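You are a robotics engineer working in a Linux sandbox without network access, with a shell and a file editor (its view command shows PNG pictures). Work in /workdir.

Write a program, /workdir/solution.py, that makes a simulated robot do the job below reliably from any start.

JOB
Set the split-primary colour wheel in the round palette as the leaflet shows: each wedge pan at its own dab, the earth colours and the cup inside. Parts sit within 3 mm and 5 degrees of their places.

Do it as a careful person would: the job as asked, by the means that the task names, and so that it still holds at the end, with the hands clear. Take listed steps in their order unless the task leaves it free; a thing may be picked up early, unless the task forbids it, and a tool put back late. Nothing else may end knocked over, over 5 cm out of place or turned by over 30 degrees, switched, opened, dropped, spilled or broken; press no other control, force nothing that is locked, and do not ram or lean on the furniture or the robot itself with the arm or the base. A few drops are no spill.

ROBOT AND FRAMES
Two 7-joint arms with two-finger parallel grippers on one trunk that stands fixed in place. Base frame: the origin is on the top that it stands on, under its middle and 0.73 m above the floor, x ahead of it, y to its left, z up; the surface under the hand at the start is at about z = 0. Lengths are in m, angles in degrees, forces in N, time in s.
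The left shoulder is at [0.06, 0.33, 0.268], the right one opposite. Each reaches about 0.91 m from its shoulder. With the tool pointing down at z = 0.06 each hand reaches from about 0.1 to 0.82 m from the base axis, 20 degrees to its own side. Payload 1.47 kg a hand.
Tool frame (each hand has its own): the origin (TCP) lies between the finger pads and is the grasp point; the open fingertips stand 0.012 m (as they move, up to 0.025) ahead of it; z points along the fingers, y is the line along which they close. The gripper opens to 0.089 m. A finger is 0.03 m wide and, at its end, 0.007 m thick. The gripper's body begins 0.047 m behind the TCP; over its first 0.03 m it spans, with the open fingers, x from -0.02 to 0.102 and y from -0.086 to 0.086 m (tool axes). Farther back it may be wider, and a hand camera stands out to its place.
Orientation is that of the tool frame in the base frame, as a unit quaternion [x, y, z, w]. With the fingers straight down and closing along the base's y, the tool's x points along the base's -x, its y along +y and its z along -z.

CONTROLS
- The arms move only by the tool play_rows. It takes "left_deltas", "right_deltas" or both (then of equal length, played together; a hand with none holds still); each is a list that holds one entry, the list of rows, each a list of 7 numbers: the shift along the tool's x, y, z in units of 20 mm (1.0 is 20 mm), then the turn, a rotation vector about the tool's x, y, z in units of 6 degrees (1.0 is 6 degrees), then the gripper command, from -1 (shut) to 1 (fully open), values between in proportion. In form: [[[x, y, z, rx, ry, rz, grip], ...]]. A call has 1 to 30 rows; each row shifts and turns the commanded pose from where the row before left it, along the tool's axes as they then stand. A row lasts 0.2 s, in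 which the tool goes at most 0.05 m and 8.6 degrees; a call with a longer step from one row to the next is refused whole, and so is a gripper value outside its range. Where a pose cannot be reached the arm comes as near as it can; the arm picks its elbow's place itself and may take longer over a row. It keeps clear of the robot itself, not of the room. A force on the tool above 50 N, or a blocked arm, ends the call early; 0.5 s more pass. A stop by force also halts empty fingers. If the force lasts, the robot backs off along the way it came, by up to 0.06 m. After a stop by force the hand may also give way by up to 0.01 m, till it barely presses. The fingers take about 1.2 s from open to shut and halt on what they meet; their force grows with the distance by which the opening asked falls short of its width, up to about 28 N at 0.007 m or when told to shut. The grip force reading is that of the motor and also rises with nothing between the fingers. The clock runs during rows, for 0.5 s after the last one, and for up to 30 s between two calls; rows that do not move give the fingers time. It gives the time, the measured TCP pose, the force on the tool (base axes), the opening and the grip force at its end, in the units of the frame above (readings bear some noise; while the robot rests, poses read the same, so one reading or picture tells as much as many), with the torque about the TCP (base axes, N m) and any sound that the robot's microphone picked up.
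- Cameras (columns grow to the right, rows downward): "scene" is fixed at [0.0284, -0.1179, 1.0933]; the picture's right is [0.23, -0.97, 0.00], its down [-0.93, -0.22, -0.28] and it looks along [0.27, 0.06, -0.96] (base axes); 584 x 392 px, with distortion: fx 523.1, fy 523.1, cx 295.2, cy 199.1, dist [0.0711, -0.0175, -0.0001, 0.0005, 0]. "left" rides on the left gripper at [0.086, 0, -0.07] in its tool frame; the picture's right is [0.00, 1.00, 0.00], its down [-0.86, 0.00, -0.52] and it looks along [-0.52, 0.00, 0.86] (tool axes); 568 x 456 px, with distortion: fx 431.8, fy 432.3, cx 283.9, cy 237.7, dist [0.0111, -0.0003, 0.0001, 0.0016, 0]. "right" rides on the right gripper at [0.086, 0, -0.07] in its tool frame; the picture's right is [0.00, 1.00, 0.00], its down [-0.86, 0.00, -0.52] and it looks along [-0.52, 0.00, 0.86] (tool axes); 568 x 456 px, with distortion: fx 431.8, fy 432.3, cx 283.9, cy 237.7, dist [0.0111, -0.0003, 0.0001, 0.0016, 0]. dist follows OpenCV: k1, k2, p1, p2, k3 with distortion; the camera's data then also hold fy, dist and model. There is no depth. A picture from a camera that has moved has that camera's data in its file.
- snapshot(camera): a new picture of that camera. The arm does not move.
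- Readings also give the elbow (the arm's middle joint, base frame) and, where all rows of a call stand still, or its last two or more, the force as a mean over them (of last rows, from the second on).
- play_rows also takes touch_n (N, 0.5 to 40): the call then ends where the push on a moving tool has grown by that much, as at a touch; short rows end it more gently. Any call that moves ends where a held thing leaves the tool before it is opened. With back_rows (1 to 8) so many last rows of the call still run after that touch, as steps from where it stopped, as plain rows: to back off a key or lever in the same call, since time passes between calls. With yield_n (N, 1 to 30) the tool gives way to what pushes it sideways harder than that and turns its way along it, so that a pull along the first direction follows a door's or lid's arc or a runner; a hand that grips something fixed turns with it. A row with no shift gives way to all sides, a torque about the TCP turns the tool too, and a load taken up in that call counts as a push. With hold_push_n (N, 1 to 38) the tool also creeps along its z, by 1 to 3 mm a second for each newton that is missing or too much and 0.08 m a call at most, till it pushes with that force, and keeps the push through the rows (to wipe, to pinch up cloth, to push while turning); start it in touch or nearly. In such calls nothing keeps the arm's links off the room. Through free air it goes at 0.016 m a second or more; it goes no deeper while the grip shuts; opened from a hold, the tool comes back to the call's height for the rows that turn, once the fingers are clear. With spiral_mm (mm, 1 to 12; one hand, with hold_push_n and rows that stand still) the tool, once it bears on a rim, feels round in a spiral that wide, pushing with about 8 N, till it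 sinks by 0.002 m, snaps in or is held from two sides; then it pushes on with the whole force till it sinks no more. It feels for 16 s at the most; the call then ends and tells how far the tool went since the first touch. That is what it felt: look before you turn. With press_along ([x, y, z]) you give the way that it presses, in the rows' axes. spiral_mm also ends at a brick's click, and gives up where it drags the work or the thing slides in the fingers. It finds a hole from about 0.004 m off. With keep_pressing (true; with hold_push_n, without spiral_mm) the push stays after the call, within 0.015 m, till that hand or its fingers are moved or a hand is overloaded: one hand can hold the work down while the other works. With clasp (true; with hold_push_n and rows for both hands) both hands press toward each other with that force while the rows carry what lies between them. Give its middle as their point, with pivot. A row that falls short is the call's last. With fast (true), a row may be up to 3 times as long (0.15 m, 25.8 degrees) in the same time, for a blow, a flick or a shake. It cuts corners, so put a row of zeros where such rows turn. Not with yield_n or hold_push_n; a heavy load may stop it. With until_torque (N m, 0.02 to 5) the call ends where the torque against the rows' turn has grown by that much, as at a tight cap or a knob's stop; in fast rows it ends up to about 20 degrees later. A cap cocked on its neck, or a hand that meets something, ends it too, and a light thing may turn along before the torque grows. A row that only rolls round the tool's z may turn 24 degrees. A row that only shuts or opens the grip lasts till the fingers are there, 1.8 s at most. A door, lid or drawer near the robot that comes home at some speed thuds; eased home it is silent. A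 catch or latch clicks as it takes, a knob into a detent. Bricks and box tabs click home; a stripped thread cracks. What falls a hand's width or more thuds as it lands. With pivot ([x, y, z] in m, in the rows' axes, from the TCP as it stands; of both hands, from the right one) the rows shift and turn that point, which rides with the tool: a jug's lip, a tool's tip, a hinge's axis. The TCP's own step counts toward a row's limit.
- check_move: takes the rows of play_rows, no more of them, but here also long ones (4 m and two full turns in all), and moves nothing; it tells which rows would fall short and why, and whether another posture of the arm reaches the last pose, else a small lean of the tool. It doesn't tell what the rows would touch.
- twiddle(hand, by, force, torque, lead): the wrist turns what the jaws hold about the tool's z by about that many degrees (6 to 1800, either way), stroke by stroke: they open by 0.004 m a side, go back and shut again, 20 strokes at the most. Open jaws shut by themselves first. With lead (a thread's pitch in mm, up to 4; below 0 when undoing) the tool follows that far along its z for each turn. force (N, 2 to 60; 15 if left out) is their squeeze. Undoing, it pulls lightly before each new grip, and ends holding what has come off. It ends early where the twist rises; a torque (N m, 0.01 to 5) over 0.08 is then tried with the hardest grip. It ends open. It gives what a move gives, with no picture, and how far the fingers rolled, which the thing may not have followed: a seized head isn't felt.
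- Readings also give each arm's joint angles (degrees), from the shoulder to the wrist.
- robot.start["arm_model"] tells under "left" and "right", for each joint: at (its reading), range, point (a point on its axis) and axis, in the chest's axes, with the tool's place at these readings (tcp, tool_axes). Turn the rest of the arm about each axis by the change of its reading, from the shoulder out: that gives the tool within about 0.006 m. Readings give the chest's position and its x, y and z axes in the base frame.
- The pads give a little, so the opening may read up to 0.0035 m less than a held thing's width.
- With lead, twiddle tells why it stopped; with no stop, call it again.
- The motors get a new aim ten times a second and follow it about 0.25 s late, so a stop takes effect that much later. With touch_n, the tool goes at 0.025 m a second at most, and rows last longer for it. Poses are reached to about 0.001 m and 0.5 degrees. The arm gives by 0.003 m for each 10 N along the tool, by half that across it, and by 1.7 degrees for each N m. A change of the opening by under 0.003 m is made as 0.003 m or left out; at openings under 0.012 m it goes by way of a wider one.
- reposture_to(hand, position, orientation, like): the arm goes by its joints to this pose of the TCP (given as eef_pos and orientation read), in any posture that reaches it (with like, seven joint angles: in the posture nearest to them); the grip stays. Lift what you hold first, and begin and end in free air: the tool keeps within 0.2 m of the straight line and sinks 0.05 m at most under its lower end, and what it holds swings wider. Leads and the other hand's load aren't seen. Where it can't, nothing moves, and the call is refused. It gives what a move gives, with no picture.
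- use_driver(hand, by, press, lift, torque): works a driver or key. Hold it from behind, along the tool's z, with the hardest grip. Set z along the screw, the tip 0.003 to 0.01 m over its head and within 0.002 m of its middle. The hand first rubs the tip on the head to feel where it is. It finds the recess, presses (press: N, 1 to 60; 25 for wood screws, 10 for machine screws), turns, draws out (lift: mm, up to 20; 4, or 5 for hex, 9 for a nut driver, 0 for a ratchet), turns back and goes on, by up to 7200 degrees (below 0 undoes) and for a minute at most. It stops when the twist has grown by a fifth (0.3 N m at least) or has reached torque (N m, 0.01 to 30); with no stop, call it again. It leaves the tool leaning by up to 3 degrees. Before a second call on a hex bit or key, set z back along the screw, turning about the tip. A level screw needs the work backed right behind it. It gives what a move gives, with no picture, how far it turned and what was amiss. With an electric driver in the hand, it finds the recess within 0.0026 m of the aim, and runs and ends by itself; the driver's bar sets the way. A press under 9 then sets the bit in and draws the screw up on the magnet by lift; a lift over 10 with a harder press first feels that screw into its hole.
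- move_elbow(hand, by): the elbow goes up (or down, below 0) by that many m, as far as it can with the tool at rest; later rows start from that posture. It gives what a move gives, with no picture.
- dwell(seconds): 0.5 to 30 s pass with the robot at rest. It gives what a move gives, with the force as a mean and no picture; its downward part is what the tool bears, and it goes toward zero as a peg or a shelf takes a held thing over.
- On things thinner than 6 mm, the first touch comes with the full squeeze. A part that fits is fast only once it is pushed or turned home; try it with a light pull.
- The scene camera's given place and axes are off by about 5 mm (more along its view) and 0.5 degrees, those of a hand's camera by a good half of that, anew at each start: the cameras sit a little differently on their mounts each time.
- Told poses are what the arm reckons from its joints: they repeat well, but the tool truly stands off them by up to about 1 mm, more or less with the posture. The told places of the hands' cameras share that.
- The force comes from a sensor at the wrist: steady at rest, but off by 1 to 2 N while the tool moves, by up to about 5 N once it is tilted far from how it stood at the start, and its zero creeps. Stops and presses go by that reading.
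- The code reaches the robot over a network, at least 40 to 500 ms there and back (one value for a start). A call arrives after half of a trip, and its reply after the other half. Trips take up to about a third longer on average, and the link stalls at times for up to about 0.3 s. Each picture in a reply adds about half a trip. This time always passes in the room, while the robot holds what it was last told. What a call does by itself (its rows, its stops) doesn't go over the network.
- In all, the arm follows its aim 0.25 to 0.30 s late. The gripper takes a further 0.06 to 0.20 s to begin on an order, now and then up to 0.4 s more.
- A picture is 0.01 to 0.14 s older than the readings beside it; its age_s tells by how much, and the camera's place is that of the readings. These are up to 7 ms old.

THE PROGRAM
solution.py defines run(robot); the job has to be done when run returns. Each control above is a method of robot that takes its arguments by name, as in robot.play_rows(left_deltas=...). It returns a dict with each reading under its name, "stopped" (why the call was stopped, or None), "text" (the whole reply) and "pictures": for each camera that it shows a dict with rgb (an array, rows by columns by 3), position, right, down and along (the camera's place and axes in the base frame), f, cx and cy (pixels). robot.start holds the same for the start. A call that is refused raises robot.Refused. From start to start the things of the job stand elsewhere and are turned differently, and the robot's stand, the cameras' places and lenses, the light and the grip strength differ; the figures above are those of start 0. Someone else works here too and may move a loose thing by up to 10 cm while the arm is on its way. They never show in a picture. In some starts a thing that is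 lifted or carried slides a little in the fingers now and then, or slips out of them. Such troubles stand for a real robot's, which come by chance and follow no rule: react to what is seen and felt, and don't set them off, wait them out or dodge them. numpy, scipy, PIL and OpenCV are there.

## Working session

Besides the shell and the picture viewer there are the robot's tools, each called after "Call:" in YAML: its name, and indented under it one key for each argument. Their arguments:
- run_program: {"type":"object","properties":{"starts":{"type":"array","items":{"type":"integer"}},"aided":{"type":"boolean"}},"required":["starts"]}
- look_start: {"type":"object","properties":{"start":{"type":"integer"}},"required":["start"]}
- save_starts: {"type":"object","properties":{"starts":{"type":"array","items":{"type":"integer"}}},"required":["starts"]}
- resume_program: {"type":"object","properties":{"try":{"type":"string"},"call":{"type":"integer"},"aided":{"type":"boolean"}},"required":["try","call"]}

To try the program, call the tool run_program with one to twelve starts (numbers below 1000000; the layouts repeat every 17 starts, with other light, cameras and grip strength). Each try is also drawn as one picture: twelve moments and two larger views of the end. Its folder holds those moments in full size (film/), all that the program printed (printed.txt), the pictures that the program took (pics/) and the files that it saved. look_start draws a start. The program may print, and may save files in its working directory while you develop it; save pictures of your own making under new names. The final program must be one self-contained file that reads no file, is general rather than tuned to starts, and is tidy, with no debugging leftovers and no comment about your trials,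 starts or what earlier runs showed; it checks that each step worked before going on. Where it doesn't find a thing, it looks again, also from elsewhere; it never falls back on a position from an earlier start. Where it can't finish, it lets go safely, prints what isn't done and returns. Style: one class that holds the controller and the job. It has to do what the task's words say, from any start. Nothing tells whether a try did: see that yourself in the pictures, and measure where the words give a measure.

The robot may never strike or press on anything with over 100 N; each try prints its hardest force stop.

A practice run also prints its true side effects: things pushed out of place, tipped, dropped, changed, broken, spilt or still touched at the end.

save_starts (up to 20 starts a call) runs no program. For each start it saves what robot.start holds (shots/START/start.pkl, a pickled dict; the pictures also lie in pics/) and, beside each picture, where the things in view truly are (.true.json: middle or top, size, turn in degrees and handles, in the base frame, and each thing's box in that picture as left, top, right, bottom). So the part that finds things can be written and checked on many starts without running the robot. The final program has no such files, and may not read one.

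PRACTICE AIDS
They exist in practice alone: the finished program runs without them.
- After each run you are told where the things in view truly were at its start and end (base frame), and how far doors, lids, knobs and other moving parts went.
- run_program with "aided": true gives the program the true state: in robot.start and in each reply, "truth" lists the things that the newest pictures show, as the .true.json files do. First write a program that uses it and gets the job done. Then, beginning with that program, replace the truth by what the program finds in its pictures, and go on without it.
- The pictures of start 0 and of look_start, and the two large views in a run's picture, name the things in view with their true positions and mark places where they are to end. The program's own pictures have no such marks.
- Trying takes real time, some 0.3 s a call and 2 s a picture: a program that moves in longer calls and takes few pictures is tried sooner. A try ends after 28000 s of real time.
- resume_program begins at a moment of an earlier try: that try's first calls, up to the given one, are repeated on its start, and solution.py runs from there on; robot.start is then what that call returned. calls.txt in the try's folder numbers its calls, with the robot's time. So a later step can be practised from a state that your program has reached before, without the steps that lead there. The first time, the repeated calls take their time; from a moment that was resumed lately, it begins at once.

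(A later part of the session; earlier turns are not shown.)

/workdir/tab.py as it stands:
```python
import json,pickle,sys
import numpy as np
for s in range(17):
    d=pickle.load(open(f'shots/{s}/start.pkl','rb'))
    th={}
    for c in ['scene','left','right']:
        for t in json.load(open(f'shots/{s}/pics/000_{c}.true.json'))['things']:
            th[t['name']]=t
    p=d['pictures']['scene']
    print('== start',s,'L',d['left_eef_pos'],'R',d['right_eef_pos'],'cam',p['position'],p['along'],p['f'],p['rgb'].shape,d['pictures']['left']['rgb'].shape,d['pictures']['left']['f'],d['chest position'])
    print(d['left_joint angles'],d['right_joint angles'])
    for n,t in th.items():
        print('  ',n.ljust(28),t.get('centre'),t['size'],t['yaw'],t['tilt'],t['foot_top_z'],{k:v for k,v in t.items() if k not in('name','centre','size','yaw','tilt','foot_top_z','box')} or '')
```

View /workdir/v/a.png

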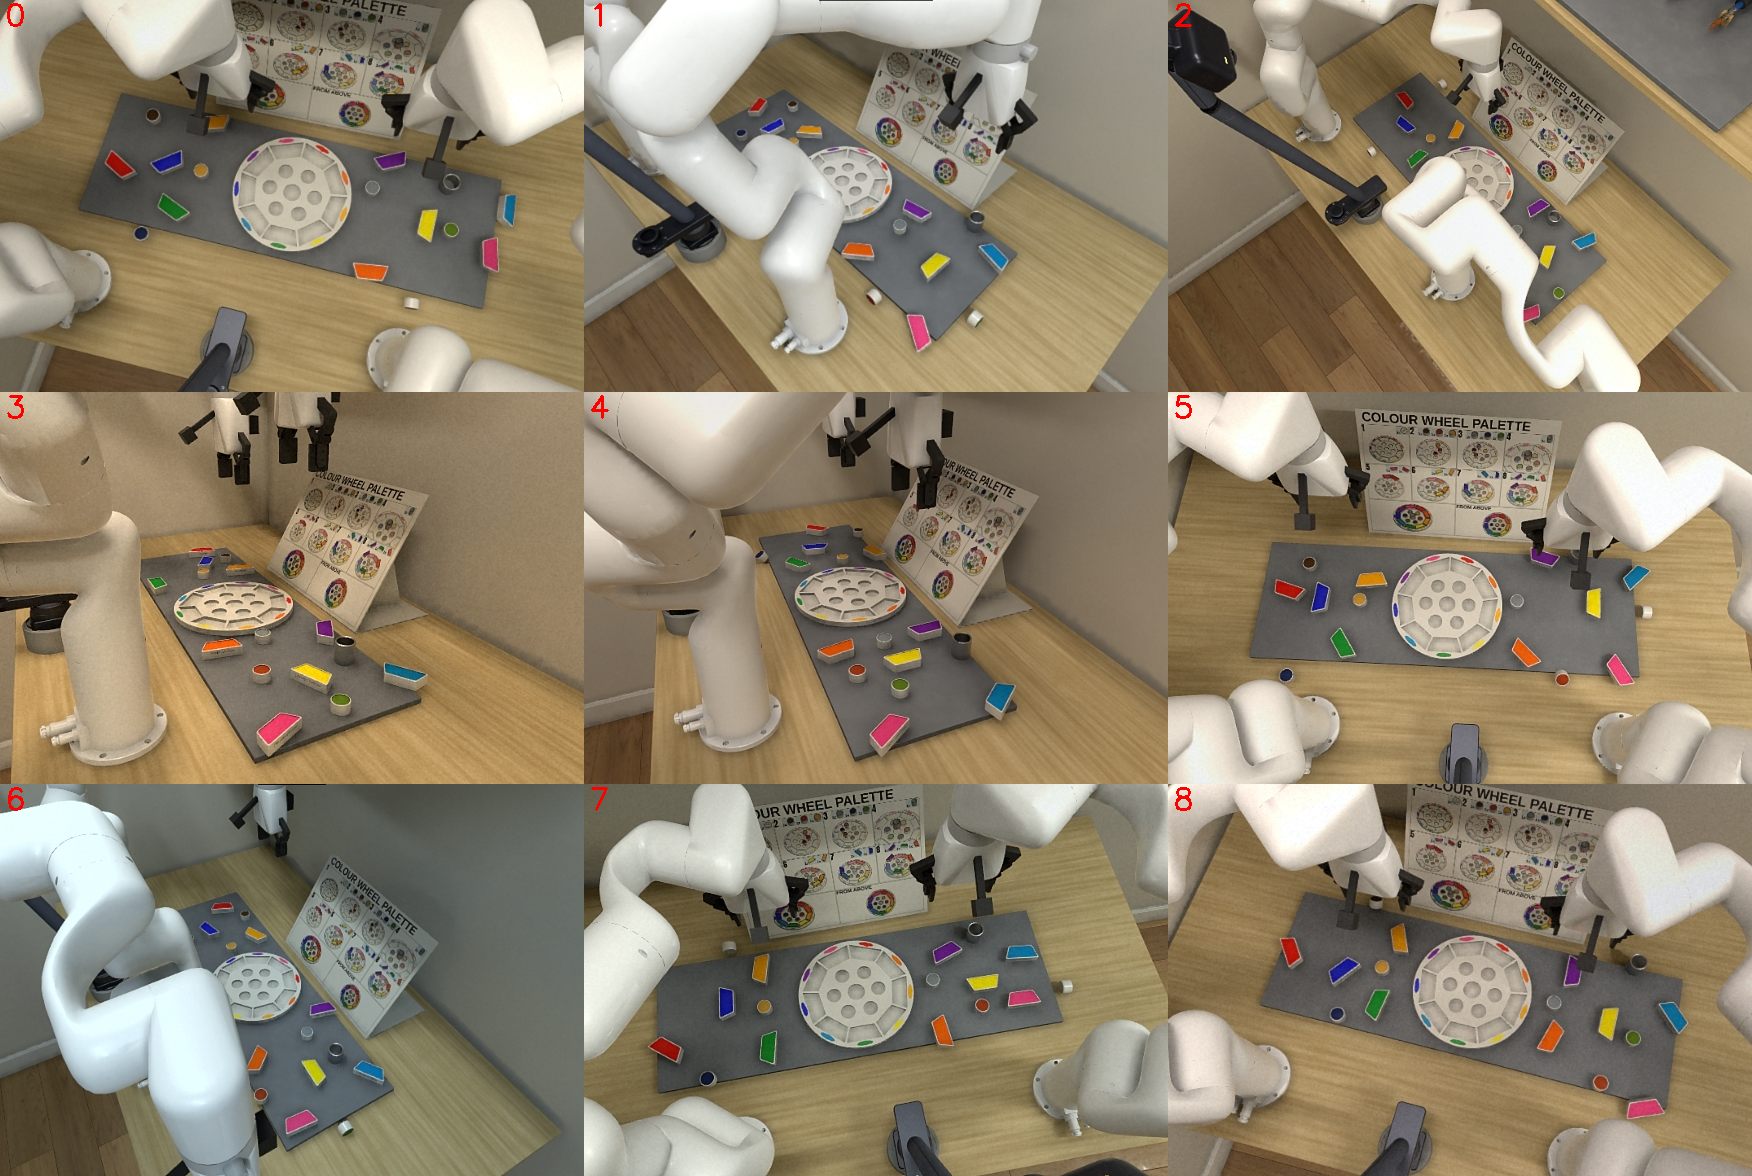

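View /workdir/v/b.png

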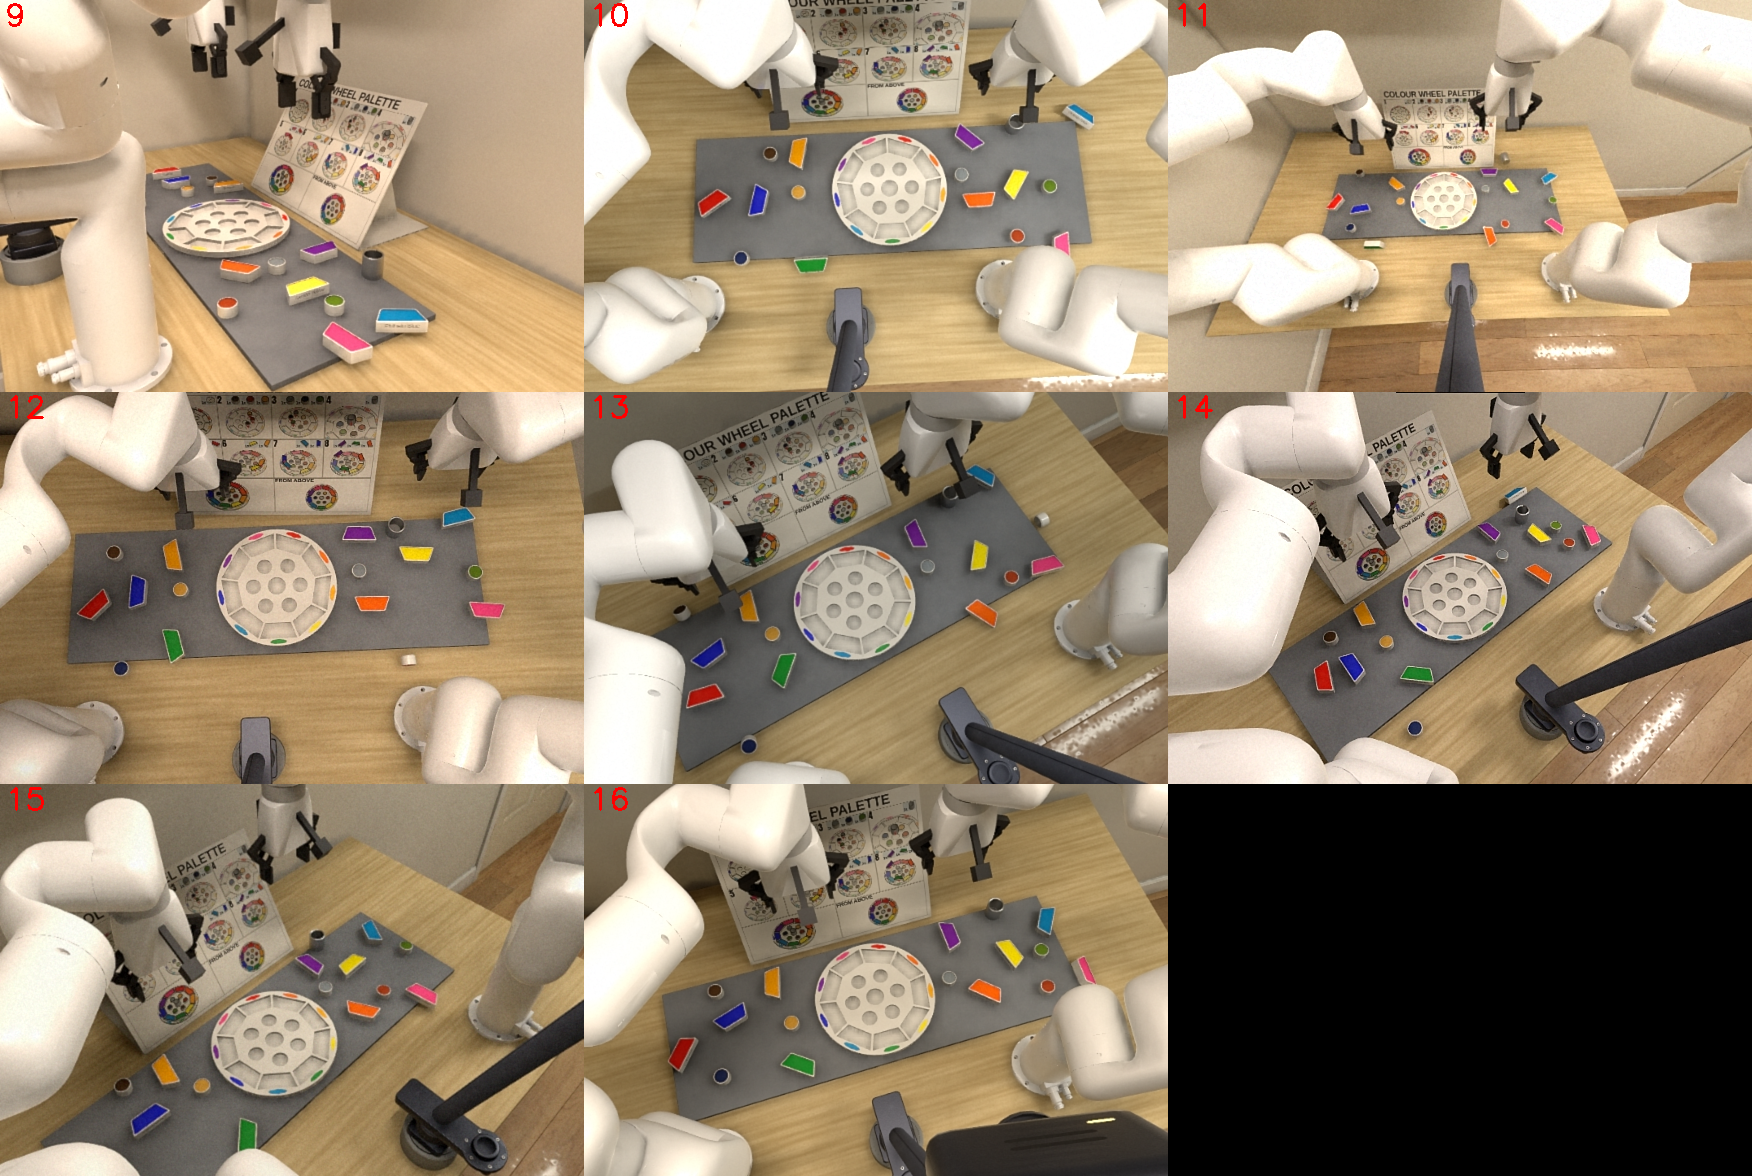

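```bash
cd /workdir; ls; python3 tab.py | sed -n '/start 8/,/start 9/p'
```

```text
pics
runs
shots
start0
tab.py
v
== start 8 L [0.3698, 0.1296, 0.3079] R [0.4062, -0.2218, 0.2736] cam [-0.0062 -0.1225  1.0786] [ 0.3241  0.0861 -0.9421] 523.1 (392, 584, 3) (456, 568, 3) 431.8 [0.0, 0.0, 0.2678]
[61.2, -23.7, -23.3, 124.8, -9.4, 77.3, -138.2] [77.6, -36.5, -47.8, 129.9, -26.8, 77.8, -138.0]
   scarlet wedge pan            [0.328, 0.356, 0.022] [0.072, 0.031, 0.02] 36.0 0 [0.012, 0.032] 
   mixed orange wedge pan       [0.279, -0.228, 0.022] [0.072, 0.031, 0.02] -17.0 0 [0.012, 0.032] 
   gamboge wedge pan            [0.413, 0.139, 0.022] [0.072, 0.031, 0.02] -155.0 0 [0.012, 0.032] 
   lemon yellow wedge pan       [0.34, -0.333, 0.022] [0.072, 0.031, 0.02] 178.0 0 [0.012, 0.032] 
   mixed green wedge pan        [0.26, 0.142, 0.022] [0.072, 0.031, 0.02] 174.0 0 [0.012, 0.032] 
   phthalo blue wedge pan       [0.388, -0.461, 0.022] [0.072, 0.031, 0.02] 41.0 0 [0.012, 0.032] 
   ultramarine wedge pan        [0.314, 0.235, 0.022] [0.072, 0.031, 0.02] 145.0 0 [0.012, 0.032] 
   mixed violet wedge pan       [0.432, -0.245, 0.022] [0.072, 0.031, 0.02] 0.0 0 [0.012, 0.032] 
   permanent rose wedge pan     [0.191, -0.428, 0.019] [0.072, 0.031, 0.02] 113.0 22 [-0.001, 0.039] 
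   yellow ochre round pan       [0.34, 0.155, 0.022] [0.03, 0.03, 0.02] -90.0 0 [0.012, 0.032] 
   red sienna round pan         [0.214, -0.339, 0.022] [0.03, 0.03, 0.02] -95.0 0 [0.012, 0.032] 
   raw umber round pan          [0.492, 0.219, 0.016] [0.03, 0.03, 0.02] -163.0 36 [-0.003, 0.034] 
   sap green round pan          [0.32, -0.387, 0.022] [0.03, 0.03, 0.02] -35.0 0 [0.012, 0.032] 
   indigo round pan             [0.217, 0.213, 0.022] [0.03, 0.03, 0.02] -78.0 0 [0.012, 0.032] 
   cool grey round pan          [0.354, -0.218, 0.022] [0.03, 0.03, 0.02] 139.0 0 [0.012, 0.032] 
   steel dipper cup             [0.479, -0.369, 0.032] [0.036, 0.036, 0.04] 81.0 0 [0.012, 0.052] 
== start 9 L [0.3797, 0.0932, 0.3108] R [0.3936, -0.2437, 0.2931] cam [-0.0289 -0.9012  0.4474] [ 0.4877  0.7906 -0.3702] 501.6 (392, 584, 3) (456, 568, 3) 431.8 [-0.0001, 0.0, 0.2681]
```

```bash
cd /workdir; mkdir -p dev; cat > dev/base.py <<'E'
import numpy as np, pickle, time, os
from scipy.spatial.transform import Rotation as Rot
def down(yaw=0., pitch=0.):
    """tool frame; yaw 0: camera toward the robot; pitch>0: fingers point away from the camera side"""
    return Rot.from_euler('z',yaw,degrees=True).as_matrix()@np.diag([-1.,1,-1])@Rot.from_euler('y',pitch,degrees=True).as_matrix()
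class B:
    def __init__(s,robot):
        s.r=robot; s.last=robot.start; s.g={'left':1.,'right':1.}; s.n=0; s.log=[]
    def pose(s,h):
        return np.array(s.last[h+'_eef_pos']),Rot.from_quat(s.last[h+'_orientation']).as_matrix()
    def rows(s,h,p,R,step=0.04,turn=8.,start=None):
        p0,R0=start or s.pose(h); p=np.array(p,float)
        rv=Rot.from_matrix(R0.T@R).as_rotvec()
        n=int(max(1,np.ceil(np.linalg.norm(p-p0)/step),np.ceil(np.degrees(np.linalg.norm(rv))/turn)))
        out=[]
        for i in range(n):
            Ri=R0@Rot.from_rotvec(rv*i/n).as_matrix()
            out.append([*(Ri.T@(p-p0)/n/0.02).tolist(),*(np.degrees(rv)/n/6).tolist(),s.g[h]])
        return out
    def play(s,h,rows,**k):
        for i in range(0,len(rows),30):
            s.last=s.r.play_rows(**{h+'_deltas':[rows[i:i+30]]},**k)
            if s.last['stopped']: print('STOP',s.last['stopped']); break
        return s.last
    def go(s,h,p,R,step=0.04,**k):
        s.play(h,s.rows(h,p,R,step),**k)
        q,Q=s.pose(h)
        print(h,'go',np.round(p,4),'err',np.round((q-p)*1000,1),round(np.degrees(Rot.from_matrix(Q.T@R).magnitude()),2),s.last[h+'_joint angles'],s.last[h+'_force'],'t',s.last['t'])
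    def grip(s,h,w,n=1):
        s.g[h]=float(np.clip(w/0.089*2-1,-1,1)); s.play(h,[[0]*6+[s.g[h]]]*n)
        print(h,'grip',w,s.last[h+'_gripper_width'],s.last[h+'_gripper_force'],s.last[h+'_force'],'t',s.last['t'])
    def snap(s,c,tag=''):
        r=s.r.snapshot(camera=c); s.log.append((tag,c,r)); return r
    def save(s): pickle.dump(s.log,open('log.pkl','wb'))
E
cat dev/base.py > solution.py; cat >> solution.py <<'E'
def run(robot):
    b=B(robot); print(os.getcwd(),[a for a in dir(robot) if not a.startswith('_')])
    t=time.time()
    b.go('left',[0.35,0.33,0.30],down()); print(time.time()-t)
    print(b.last['text']); print(b.last.keys(), list(b.last['pictures']))
    print(robot.check_move(right_deltas=[b.rows('right',[0.175,-0.333,0.03],down())]))
    for yaw in (0,):
        b.go('right',[0.37,-0.045,0.22],down(yaw,31)); r=b.snap('right','pal')
    print(r['text'],r.keys())
    b.go('right',[0.34,-0.045,0.14],down(0,0)); b.snap('right','pal')
    for y in (0.03,-0.08,-0.19):
        b.go('right',[0.42,y,0.27],down(0,-10)); b.snap('right','leaf')
        b.go('right',[0.40,y,0.17],down(0,-10)); b.snap('right','leaf')
    b.snap('scene')
    print(time.time()-t)
    b.save()
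E
python3 -c "
exec(open('dev/base.py').read()); print(down(0,31)@[-0.52,0,0.86])"
```

```text
[ 0.00279425  0.         -1.00498368]
```

Call:
run_program:
  starts: [0]
  aided: true

```text
start 0: the program ran to its end; ended at 17 s after 19 calls; force stops 0; side effects: none; picture: runs/003_start0/film.png
truly, at the start (base frame, m): scarlet wedge pan middle [0.308, 0.327, 0.022], turned -118.0 degrees; mixed orange wedge pan middle [0.214, -0.239, 0.022], turned -82.0 degrees; gamboge wedge pan middle [0.452, 0.162, 0.022], turned -71.0 degrees; lemon yellow wedge pan middle [0.34, -0.333, 0.022], turned 178.0 degrees; mixed green wedge pan middle [0.245, 0.19, 0.022], turned -112.0 degrees; phthalo blue wedge pan middle [0.416, -0.49, 0.015], turned -179.0 degrees; ultramarine wedge pan middle [0.34, 0.227, 0.022], turned -52.0 degrees; mixed violet wedge pan middle [0.459, -0.236, 0.022], turned -63.0 degrees; permanent rose wedge pan middle [0.309, -0.467, 0.022], turned -171.0 degrees; yellow ochre round pan middle [0.34, 0.155, 0.022], turned -90.0 degrees; red sienna round pan middle [0.175, -0.333, 0.015], turned 95.0 degrees; raw umber round pan middle [0.437, 0.293, 0.022], turned 67.0 degrees; sap green round pan middle [0.34, -0.383, 0.022], turned -111.0 degrees; indigo round pan middle [0.181, 0.238, 0.01], turned -116.0 degrees; cool grey round pan middle [0.39, -0.208, 0.022], turned 148.0 degrees; steel dipper cup middle [0.435, -0.363, 0.032], turned -90.0 degrees
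truly, at the end (base frame, m): scarlet wedge pan middle [0.308, 0.327, 0.022], turned -118.0 degrees; mixed orange wedge pan middle [0.214, -0.239, 0.022], turned -82.0 degrees; gamboge wedge pan middle [0.452, 0.162, 0.022], turned -71.0 degrees; lemon yellow wedge pan middle [0.34, -0.333, 0.022], turned 178.0 degrees; mixed green wedge pan middle [0.245, 0.19, 0.022], turned -112.0 degrees; phthalo blue wedge pan middle [0.416, -0.49, 0.015], turned -179.0 degrees; ultramarine wedge pan middle [0.34, 0.227, 0.022], turned -52.0 degrees; mixed violet wedge pan middle [0.459, -0.236, 0.022], turned -63.0 degrees; permanent rose wedge pan middle [0.309, -0.467, 0.022], turned -171.0 degrees; yellow ochre round pan middle [0.34, 0.155, 0.022], turned -90.0 degrees; red sienna round pan middle [0.175, -0.333, 0.015], turned 95.0 degrees; raw umber round pan middle [0.437, 0.293, 0.022], turned 67.0 degrees; sap green round pan middle [0.34, -0.383, 0.022], turned -111.0 degrees; indigo round pan middle [0.181, 0.238, 0.01], turned -116.0 degrees; cool grey round pan middle [0.39, -0.208, 0.022], turned 148.0 degrees; steel dipper cup middle [0.435, -0.363, 0.032], turned -90.0 degrees
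'foot_top_z': [0.012, 0.032]}, {'name': 'mixed violet wedge pan', 'centre': [0.459, -0.236, 0.022], 'size': [0.072, 0.031, 0.02], 'yaw': -63.0, 'tilt': 0, 'foot_top_z': [0.012, 0.032]}, {'name': 'permanent rose wedge pan', 'centre': [0.309, -0.467, 0.022], 'size': [0.072, 0.031, 0.02], 'yaw': -171.0, 'tilt': 0, 'foot_top_z': [0.012, 0.032]}, {'name': 'yellow ochre round pan', 'centre': [0.34, 0.155, 0.022], 'size': [0.03, 0.03, 0.02], 'yaw': -90.0, 'tilt': 0, 'foot_top_z': [0.012, 0.032]}, {'name': 'red sienna round pan', 'centre': [0.175, -0.333, 0.015], 'size': [0.03, 0.03, 0.02], 'yaw': 95.0, 'tilt': 90, 'foot_top_z': [-0.003, 0.032]}, {'name': 'raw umber round pan', 'centre': [0.437, 0.293, 0.022], 'size': [0.03, 0.03, 0.02], 'yaw': 67.0, 'tilt': 0, 'foot_top_z': [0.012, 0.032]}, {'name': 'sap green round pan', 'centre': [0.34, -0.383, 0.022], 'size': [0.03, 0.03, 0.02], 'yaw': -111.0, 'tilt': 0, 'foot_top_z': [0.012, 0.032]}, {'name': 'indigo round pan', 'centre': [0.181, 0.238, 0.01], 'size': [0.03, 0.03, 0.02], 'yaw': -116.0, 'tilt': 0, 'foot_top_z': [0.0, 0.02]}, {'name': 'cool grey round pan', 'centre': [0.39, -0.208, 0.022], 'size': [0.03, 0.03, 0.02], 'yaw': 148.0, 'tilt': 0, 'foot_top_z': [0.012, 0.032]}, {'name': 'steel dipper cup', 'centre': [0.435, -0.363, 0.032], 'size': [0.036, 0.036, 0.04], 'yaw': -90.0, 'tilt': 0, 'foot_top_z': [0.012, 0.052]}], 'pictures': {}}
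right go [ 0.37  -0.045  0.22 ] err [ 0.4  0.  -0.6] 0.48 [86.5, 23.0, -62.4, 102.1, 30.4, 98.1, -163.5] [0.0, 0.5, -0.3] t 4.5
taken dict_keys(['stopped', 'text', 'taken', 'truth', 'pictures'])
right go [ 0.34  -0.045  0.14 ] err [0.3 0.9 0.7] 0.71 [108.3, -13.2, -62.1, 139.0, -15.0, 48.1, -122.8] [-0.1, 0.2, 0.2] t 6.2
right go [0.42 0.03 0.27] err [-1.2  0.2  0.5] 0.48 [108.1, 2.1, -60.7, 110.7, -6.7, 61.9, -129.5] [-0.1, -0.2, 0.1] t 8.1
right go [0.4  0.03 0.17] err [ 0.8 -0.6 -0.8] 0.36 [108.9, 8.7, -61.2, 124.2, 0.4, 44.8, -132.2] [0.1, 0.0, 0.2] t 9.7
right go [ 0.42 -0.08  0.27] err [-0.5  0.1  0. ] 0.47 [100.8, -25.7, -54.6, 125.3, -31.1, 66.0, -120.3] [0.2, -0.2, 0.1] t 11.4
right go [ 0.4  -0.08  0.17] err [-0.7  0.1 -0.7] 0.35 [102.6, -20.2, -61.4, 138.4, -33.1, 48.9, -116.7] [0.1, 0.0, 0.1] t 12.9
right go [ 0.42 -0.19  0.27] err [-0.1 -0.4  1. ] 0.15 [85.7, -41.9, -48.9, 133.8, -39.2, 72.4, -125.8] [-0.3, 0.0, 0.1] t 14.7
right go [ 0.4  -0.19  0.17] err [-0.2  0.6 -0.5] 0.26 [84.7, -39.3, -56.7, 147.9, -46.8, 56.6, -120.4] [0.1, -0.1, 0.2] t 16.3
11.95156192779541
```

```bash
cd /workdir/runs/003_start0; ls -R . | head -60; cut -c1-600 printed.txt; cat calls.txt | cut -c1-200
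```

```text
.:
calls.txt
film
film.png
log.pkl
pics
printed.txt
solution.py

./film:
00_0s.png
01_0s.png
02_6s.png
03_6s.png
04_11s.png
05_11s.png
06_16s.png
07_16s.png
08_17s.png
09_17s.png
10_17s.png
11_17s.png

./pics:
000_left.json
000_left.png
000_right.json
000_right.png
000_scene.json
000_scene.png
004_right.json
004_right.png
007_right.json
007_right.png
009_right.json
009_right.png
011_right.json
011_right.png
014_right.json
014_right.png
016_right.json
016_right.png
018_right.json
018_right.png
020_right.json
020_right.png
022_scene.json
022_scene.png
/workdir/runs/003_start0 ['Refused', 'start']
left go [0.35 0.33 0.3 ] err [-1.   0.5 -0.4] 0.16 [27.9, -40.9, -20.3, 137.7, -13.2, 81.5, -165.6] [0.0, 0.1, 0.1] t 2.2
1.2098546028137207
t: 2.2
left_eef_pos: [0.349, 0.3305, 0.2996]
left_orientation: [-0.001, 1.0, -0.001, 0.0]
left_force: [0.0, 0.1, 0.1]
left_torque: [-0.01, 0.0, 0.0]
left_gripper_width: 0.0888
left_gripper_force: 0.0
left_joint angles: [27.9, -40.9, -20.3, 137.7, -13.2, 81.5, -165.6]
left_elbow: [-0.0681, 0.419, 0.522]
right_eef_pos: [0.3903, -0.2481, 0.3491]
right_orientation: [-0.001, 1.0, 0.001, 0.0]
right_force: [-0.1, -0.1, 0.0]
right_torque: [0.01, -0.01, 0.0]
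right_gripper_width: 0.0888
right_gripper_force: 0.0
right_joint angles: [75.7, -40.8, -41.6, 120.9, -25.7, 91.8, -139.1]
right_elbow: [0.054, -0.495, 0.515]
left joints allow a turn about the tool's z of: [80.0, -360.0]
chest position: [0.0001, -0.0, 0.2682]
chest axes: [[1.0, 0.0001, 0.0], [-0.0001, 1.0, 0.0], [0.0, 0.0, 1.0]]
dict_keys(['stopped', 'text', 't', 'left_eef_pos', 'left_orientation', 'left_force', 'left_torque', 'left_gripper_width', 'left_gripper_force', 'left_joint angles', 'left_elbow', 'right_eef_pos', 'right_orientation', 'right_force', 'right_torque', 'right_gripper_width', 'right_gripper_force', 'right_joint angles', 'right_elbow', "left joints allow a turn about the tool's z of", 'chest position', 'chest axes', 'truth', 'pictures']) []
{'stopped': None, 'text': "right hand would fall short: row 8, 9, 10 (row 8: the arm would meet the robot's body; short by 0.032 m and 0.0 degrees; no clear posture reaches the last pose from here)", 'right hand would fall short': "row 8, 9, 10 (row 8: the arm would meet the robot's body; short by 0.032 m and 0.0 degrees; no clear posture reaches the last pose from here)", 'truth': [{'name': 'scarlet wedge pan', 'centre': [0.308, 0.327, 0.022], 'size': [0.072, 0.031, 0.02], 'yaw': -118.0, 'tilt': 0, 'foot_top_z': [0.012, 0.032]}, {'name': 'mixed orange wedge pan', 'centre': [0.214, -0.239, 0.0
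right go [ 0.37  -0.045  0.22 ] err [ 0.4  0.  -0.6] 0.48 [86.5, 23.0, -62.4, 102.1, 30.4, 98.1, -163.5] [0.0, 0.5, -0.3] t 4.5
taken dict_keys(['stopped', 'text', 'taken', 'truth', 'pictures'])
right go [ 0.34  -0.045  0.14 ] err [0.3 0.9 0.7] 0.71 [108.3, -13.2, -62.1, 139.0, -15.0, 48.1, -122.8] [-0.1, 0.2, 0.2] t 6.2
right go [0.42 0.03 0.27] err [-1.2  0.2  0.5] 0.48 [108.1, 2.1, -60.7, 110.7, -6.7, 61.9, -129.5] [-0.1, -0.2, 0.1] t 8.1
right go [0.4  0.03 0.17] err [ 0.8 -0.6 -0.8] 0.36 [108.9, 8.7, -61.2, 124.2, 0.4, 44.8, -132.2] [0.1, 0.0, 0.2] t 9.7
right go [ 0.42 -0.08  0.27] err [-0.5  0.1  0. ] 0.47 [100.8, -25.7, -54.6, 125.3, -31.1, 66.0, -120.3] [0.2, -0.2, 0.1] t 11.4
right go [ 0.4  -0.08  0.17] err [-0.7  0.1 -0.7] 0.35 [102.6, -20.2, -61.4, 138.4, -33.1, 48.9, -116.7] [0.1, 0.0, 0.1] t 12.9
right go [ 0.42 -0.19  0.27] err [-0.1 -0.4  1. ] 0.15 [85.7, -41.9, -48.9, 133.8, -39.2, 72.4, -125.8] [-0.3, 0.0, 0.1] t 14.7
right go [ 0.4  -0.19  0.17] err [-0.2  0.6 -0.5] 0.26 [84.7, -39.3, -56.7, 147.9, -46.8, 56.6, -120.4] [0.1, -0.1, 0.2] t 16.3
11.95156192779541
1 2.2 s play_rows
2 2.4 s check_move
3 4.5 s play_rows
4 4.6 s snapshot
5 6.2 s play_rows
6 6.3 s snapshot
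7 8.1 s play_rows
8 8.3 s snapshot
9 9.7 s play_rows
10 9.8 s snapshot
11 11.4 s play_rows
12 11.6 s snapshot
13 12.9 s play_rows
14 13.1 s snapshot
15 14.7 s play_rows
16 14.8 s snapshot
17 16.3 s play_rows
18 16.5 s snapshot
19 16.7 s snapshot
```

View /workdir/runs/003_start0/film.png

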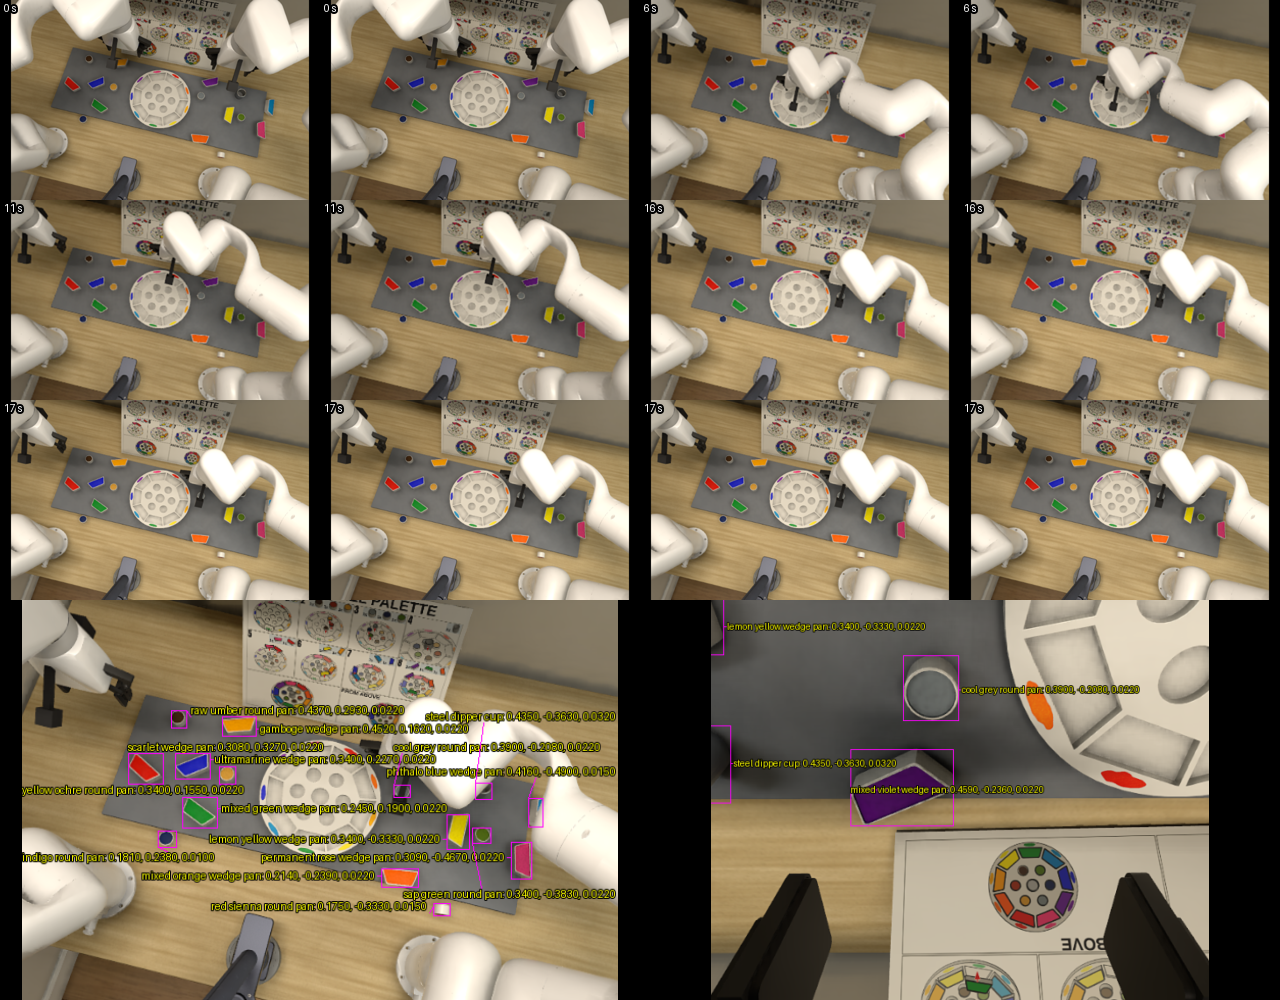

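```bash
cd /workdir; cat > mos.py <<'E'
import sys,cv2,numpy as np
# usage: mos.py out cols scale [rot] files...
out,cols,sc=sys.argv[1],int(sys.argv[2]),float(sys.argv[3]); fs=sys.argv[4:]
rot=fs[0]=='rot'
if rot: fs=fs[1:]
ims=[]
for f in fs:
    im=cv2.imread(f)
    if rot: im=im[::-1,::-1]
    im=cv2.resize(im,None,fx=sc,fy=sc,interpolation=cv2.INTER_CUBIC if sc>1 else cv2.INTER_AREA)
    cv2.putText(im,f.split('/')[-1][:-4],(4,14),0,0.5,(0,255,255),1); ims.append(im)
H=max(i.shape[0] for i in ims);W=max(i.shape[1] for i in ims)
ims=[np.pad(i,((0,H-i.shape[0]),(0,W-i.shape[1]),(0,0))) for i in ims]
while len(ims)%cols: ims.append(ims[0]*0)
cv2.imwrite(out,np.vstack([np.hstack(ims[i:i+cols]) for i in range(0,len(ims),cols)]))
E
P=runs/003_start0/pics; python3 mos.py v/a.png 3 1.1 rot $P/009_right.png $P/014_right.png $P/018_right.png $P/011_right.png $P/016_right.png $P/020_right.png; python3 mos.py v/b.png 2 1.6 $P/004_right.png $P/007_right.png
```

```text
(no output)
```

View /workdir/v/a.png

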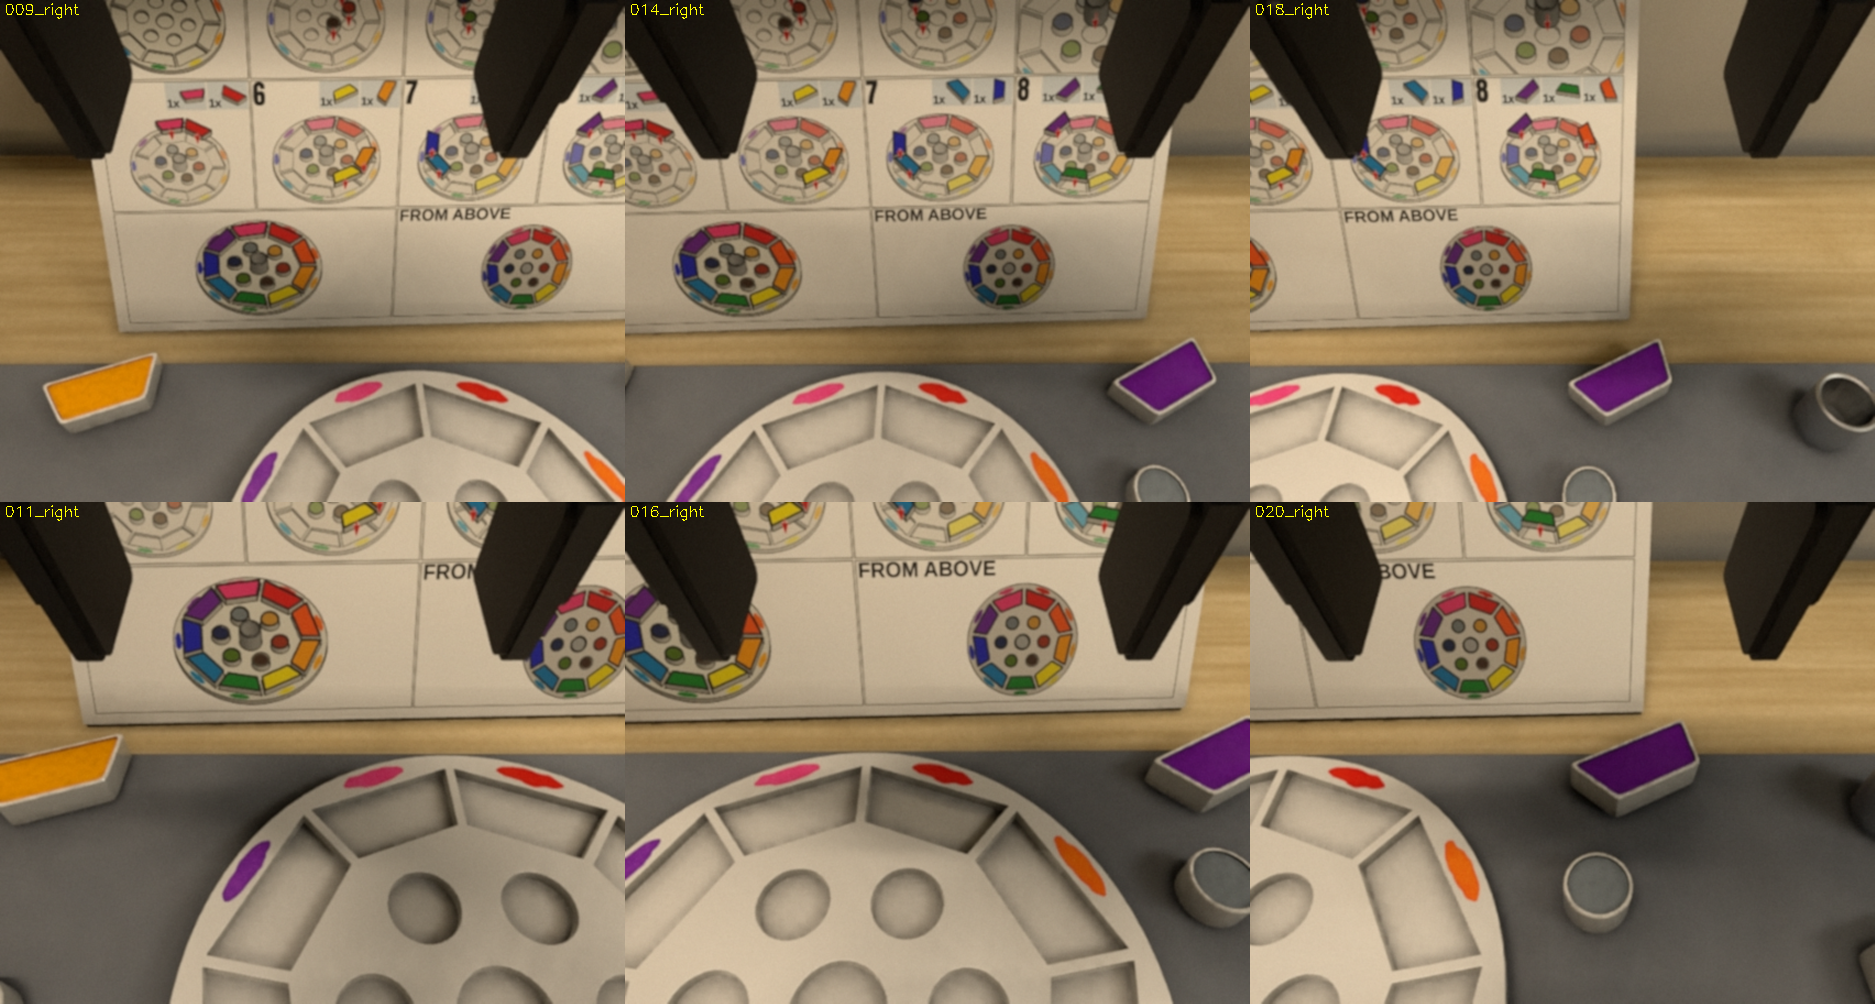

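View /workdir/v/b.png

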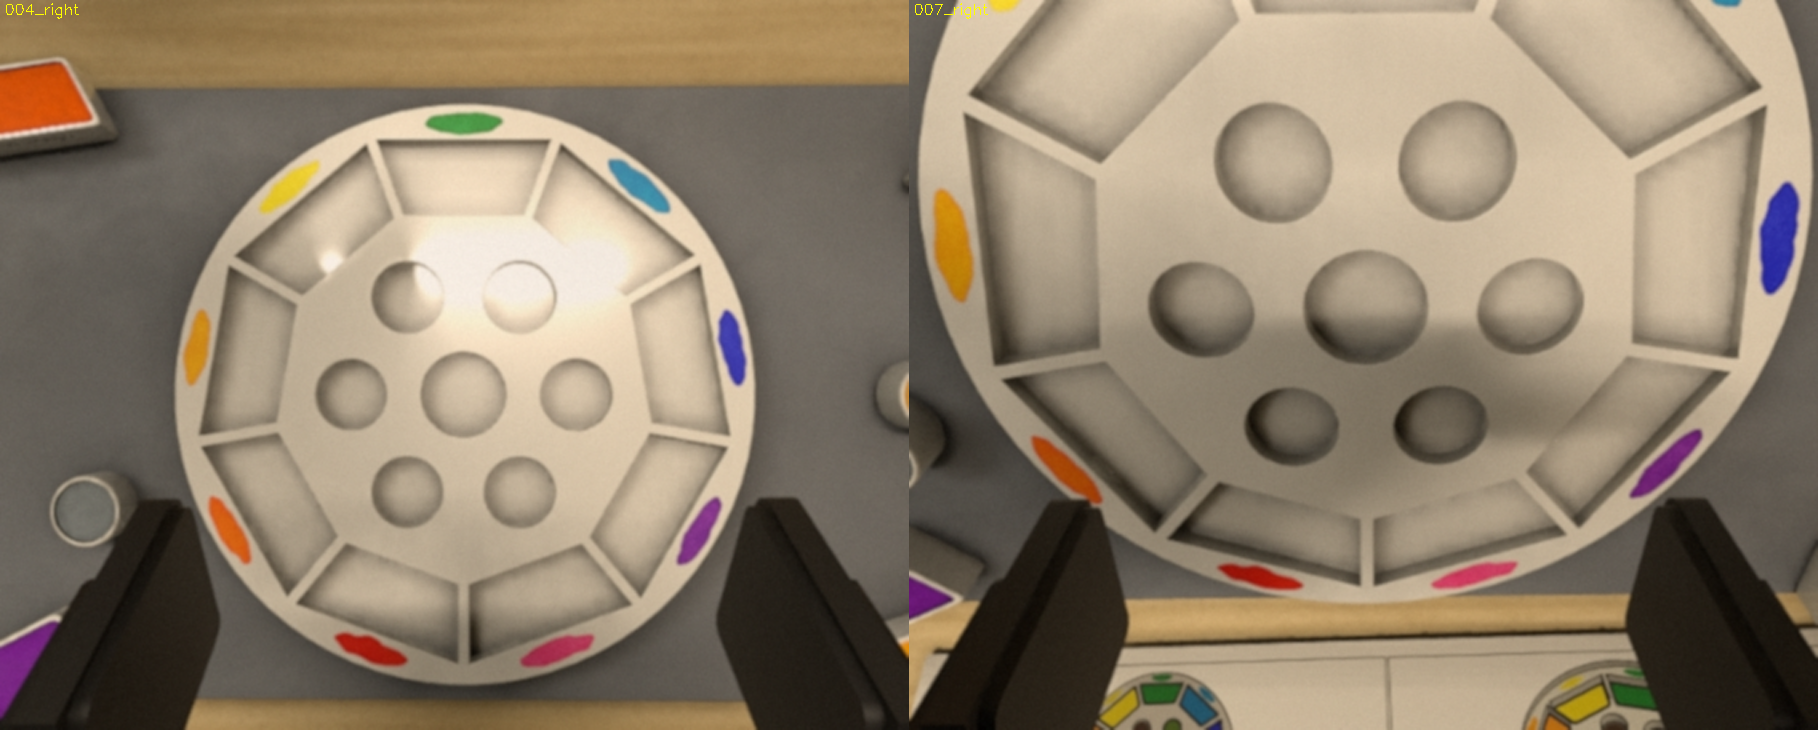

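```bash
cd /workdir; cat dev/base.py > solution.py; cat >> solution.py <<'E'
def run(robot):
    b=B(robot)
    b.go('left',[0.35,0.33,0.30],down())
    for y in (0.03,-0.08,-0.19):
        b.go('right',[0.50,y,0.33],down(0,-15)); b.snap('right','leaf')
    b.go('right',[0.485,-0.175,0.125],down(0,-20)); b.snap('right','leaf')
    b.go('right',[0.485,0.02,0.125],down(0,-20)); b.snap('right','leaf')
    b.go('right',[0.35,-0.1,0.25],down(0,0))
    # left camera looks along -y at the right hand
    b.go('left',[0.35,0.16,0.36],down(-90,-59)); b.snap('left','side open')
    b.go('right',[0.35,-0.1,0.25],down(90,0)); b.snap('left','front open')
    b.go('left',[0.35,0.03,0.36],down(-90,-59))
    for w in (0.089,0.075,0.06,0.045,0.03,0.0):
        b.grip('right',w); b.snap('left','front %g'%b.last['right_gripper_width']); b.snap('right','own %g'%b.last['right_gripper_width'])
    b.grip('right',0.03)
    b.go('right',[0.35,-0.1,0.25],down(0,0)); b.snap('left','side .03')
    b.go('left',[0.35,0.25,0.46],down(-90,-59)); b.snap('left','side far')
    b.go('left',[0.30,0.25,0.25],down(-130,-50)); b.snap('left','pole')
    b.go('left',[0.30,0.25,0.45],down(-130,-60)); b.snap('left','pole')
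    b.save()
E
```

```text
(no output)
```

Call:
run_program:
  starts: [0]
  aided: true

```text
start 0: the program ran to its end; ended at 46 s after 44 calls; force stops 0; side effects: pressed on wallx+ with the arm or base; picture: runs/004_start0/film.png
truly, at the start (base frame, m): scarlet wedge pan middle [0.308, 0.327, 0.022], turned -118.0 degrees; mixed orange wedge pan middle [0.214, -0.239, 0.022], turned -82.0 degrees; gamboge wedge pan middle [0.452, 0.162, 0.022], turned -71.0 degrees; lemon yellow wedge pan middle [0.34, -0.333, 0.022], turned 178.0 degrees; mixed green wedge pan middle [0.245, 0.19, 0.022], turned -112.0 degrees; phthalo blue wedge pan middle [0.416, -0.49, 0.015], turned -179.0 degrees; ultramarine wedge pan middle [0.34, 0.227, 0.022], turned -52.0 degrees; mixed violet wedge pan middle [0.459, -0.236, 0.022], turned -63.0 degrees; permanent rose wedge pan middle [0.309, -0.467, 0.022], turned -171.0 degrees; yellow ochre round pan middle [0.34, 0.155, 0.022], turned -90.0 degrees; red sienna round pan middle [0.175, -0.333, 0.015], turned 95.0 degrees; raw umber round pan middle [0.437, 0.293, 0.022], turned 67.0 degrees; sap green round pan middle [0.34, -0.383, 0.022], turned -111.0 degrees; indigo round pan middle [0.181, 0.238, 0.01], turned -116.0 degrees; cool grey round pan middle [0.39, -0.208, 0.022], turned 148.0 degrees; steel dipper cup middle [0.435, -0.363, 0.032], turned -90.0 degrees
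truly, at the end (base frame, m): scarlet wedge pan middle [0.308, 0.327, 0.022], turned -118.0 degrees; mixed orange wedge pan middle [0.214, -0.239, 0.022], turned -82.0 degrees; gamboge wedge pan middle [0.452, 0.162, 0.022], turned -71.0 degrees; lemon yellow wedge pan middle [0.34, -0.333, 0.022], turned 178.0 degrees; mixed green wedge pan middle [0.245, 0.19, 0.022], turned -112.0 degrees; phthalo blue wedge pan middle [0.416, -0.49, 0.015], turned -179.0 degrees; ultramarine wedge pan middle [0.34, 0.227, 0.022], turned -52.0 degrees; mixed violet wedge pan middle [0.459, -0.236, 0.022], turned -63.0 degrees; permanent rose wedge pan middle [0.309, -0.467, 0.022], turned -171.0 degrees; yellow ochre round pan middle [0.34, 0.155, 0.022], turned -90.0 degrees; red sienna round pan middle [0.175, -0.333, 0.015], turned 95.0 degrees; raw umber round pan middle [0.437, 0.293, 0.022], turned 67.0 degrees; sap green round pan middle [0.34, -0.383, 0.022], turned -111.0 degrees; indigo round pan middle [0.181, 0.238, 0.01], turned -116.0 degrees; cool grey round pan middle [0.39, -0.208, 0.022], turned 148.0 degrees; steel dipper cup middle [0.435, -0.363, 0.032], turned -90.0 degrees
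 -1.2] 0.26 [87.5, -8.3, -51.2, 109.6, -16.8, 64.1, -138.2] [0.1, 0.0, 0.0] t 6.3
right go [ 0.5  -0.19  0.33] err [-0.1  0.1  0.2] 0.24 [80.9, -25.2, -50.6, 118.3, -29.2, 67.1, -140.1] [-0.2, -0.2, 0.0] t 7.8
right go [ 0.485 -0.175  0.125] err [ 0.6 -2.   0.3] 0.38 [83.6, -6.4, -64.1, 144.8, -33.2, 22.5, -132.1] [-0.3, -0.1, 0.0] t 10.0
right go [0.485 0.02  0.125] err [-0.2  1.4 -0.1] 0.22 [87.9, 20.8, -46.4, 122.3, 1.4, 28.6, -135.7] [0.1, -0.2, -0.1] t 11.9
right go [ 0.35 -0.1   0.25] err [-0.3 -1.6 -0.4] 0.6 [89.9, -30.1, -44.1, 133.2, -21.8, 70.2, -122.9] [-0.1, 0.2, 0.0] t 14.0
STOP stopped in row 7 (left hand): the arm was blocked (forearm on something outside); the commanded pose is now the measured one
left go [0.35 0.16 0.36] err [  2.8 121.3 -38. ] 72.26 [51.8, -61.5, -34.4, 143.3, -21.2, 74.8, -173.9] [0.5, 0.4, -0.7] t 16.9
right go [ 0.35 -0.1   0.25] err [-0.2  0.3  0.4] 0.49 [140.9, -84.9, -54.7, 126.4, -63.2, 114.0, -175.6] [0.0, 0.0, 0.0] t 20.2
STOP stopped in row 3 (left hand): the arm was blocked (forearm on something outside); the commanded pose is now the measured one
left go [0.35 0.03 0.36] err [  5.2 238.2 -34.1] 68.21 [53.9, -62.8, -34.9, 144.0, -21.4, 72.8, -174.9] [-0.3, 0.4, -0.2] t 22.3
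right grip 0.089 0.0888 0.0 [-0.2, 0.1, 0.0] t 23.2
right grip 0.075 0.0747 0.0 [-0.1, 0.0, 0.1] t 25.0
right grip 0.06 0.06 0.0 [-0.2, 0.2, 0.0] t 26.7
right grip 0.045 0.0447 0.1 [-0.1, -0.1, 0.0] t 28.6
right grip 0.03 0.03 0.0 [-0.2, -0.1, 0.0] t 30.3
right grip 0.0 0.0 22.4 [-0.1, 0.0, 0.0] t 32.3
right grip 0.03 0.03 0.0 [-0.1, 0.1, 0.0] t 34.3
right go [ 0.35 -0.1   0.25] err [-0.3 -0.6  0. ] 0.41 [130.8, -70.3, -58.8, 128.0, -55.1, 100.2, -92.2] [0.0, 0.0, 0.1] t 37.4
STOP stopped in row 2 (left hand): the arm was blocked (forearm on something outside); the commanded pose is now the measured one
left go [0.35 0.25 0.46] err [   9.3   20.2 -125.7] 67.48 [56.2, -64.2, -36.0, 142.6, -23.0, 73.6, -173.7] [0.0, 0.2, -0.2] t 41.2
STOP stopped in row 2 (left hand): the arm was blocked (forearm on something outside); the commanded pose is now the measured one
left go [0.3  0.25 0.25] err [61.3 22.1 85.4] 100.69 [55.9, -64.2, -36.0, 142.6, -23.1, 73.3, -173.8] [-0.1, 0.5, -0.6] t 43.2
STOP stopped in row 2 (left hand): the arm was blocked (forearm on something outside); the commanded pose is now the measured one
left go [0.3  0.25 0.45] err [  63.1   24.4 -112.1] 102.25 [56.1, -64.3, -36.2, 142.1, -23.5, 73.5, -173.8] [0.4, 0.4, 0.2] t 45.5
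```

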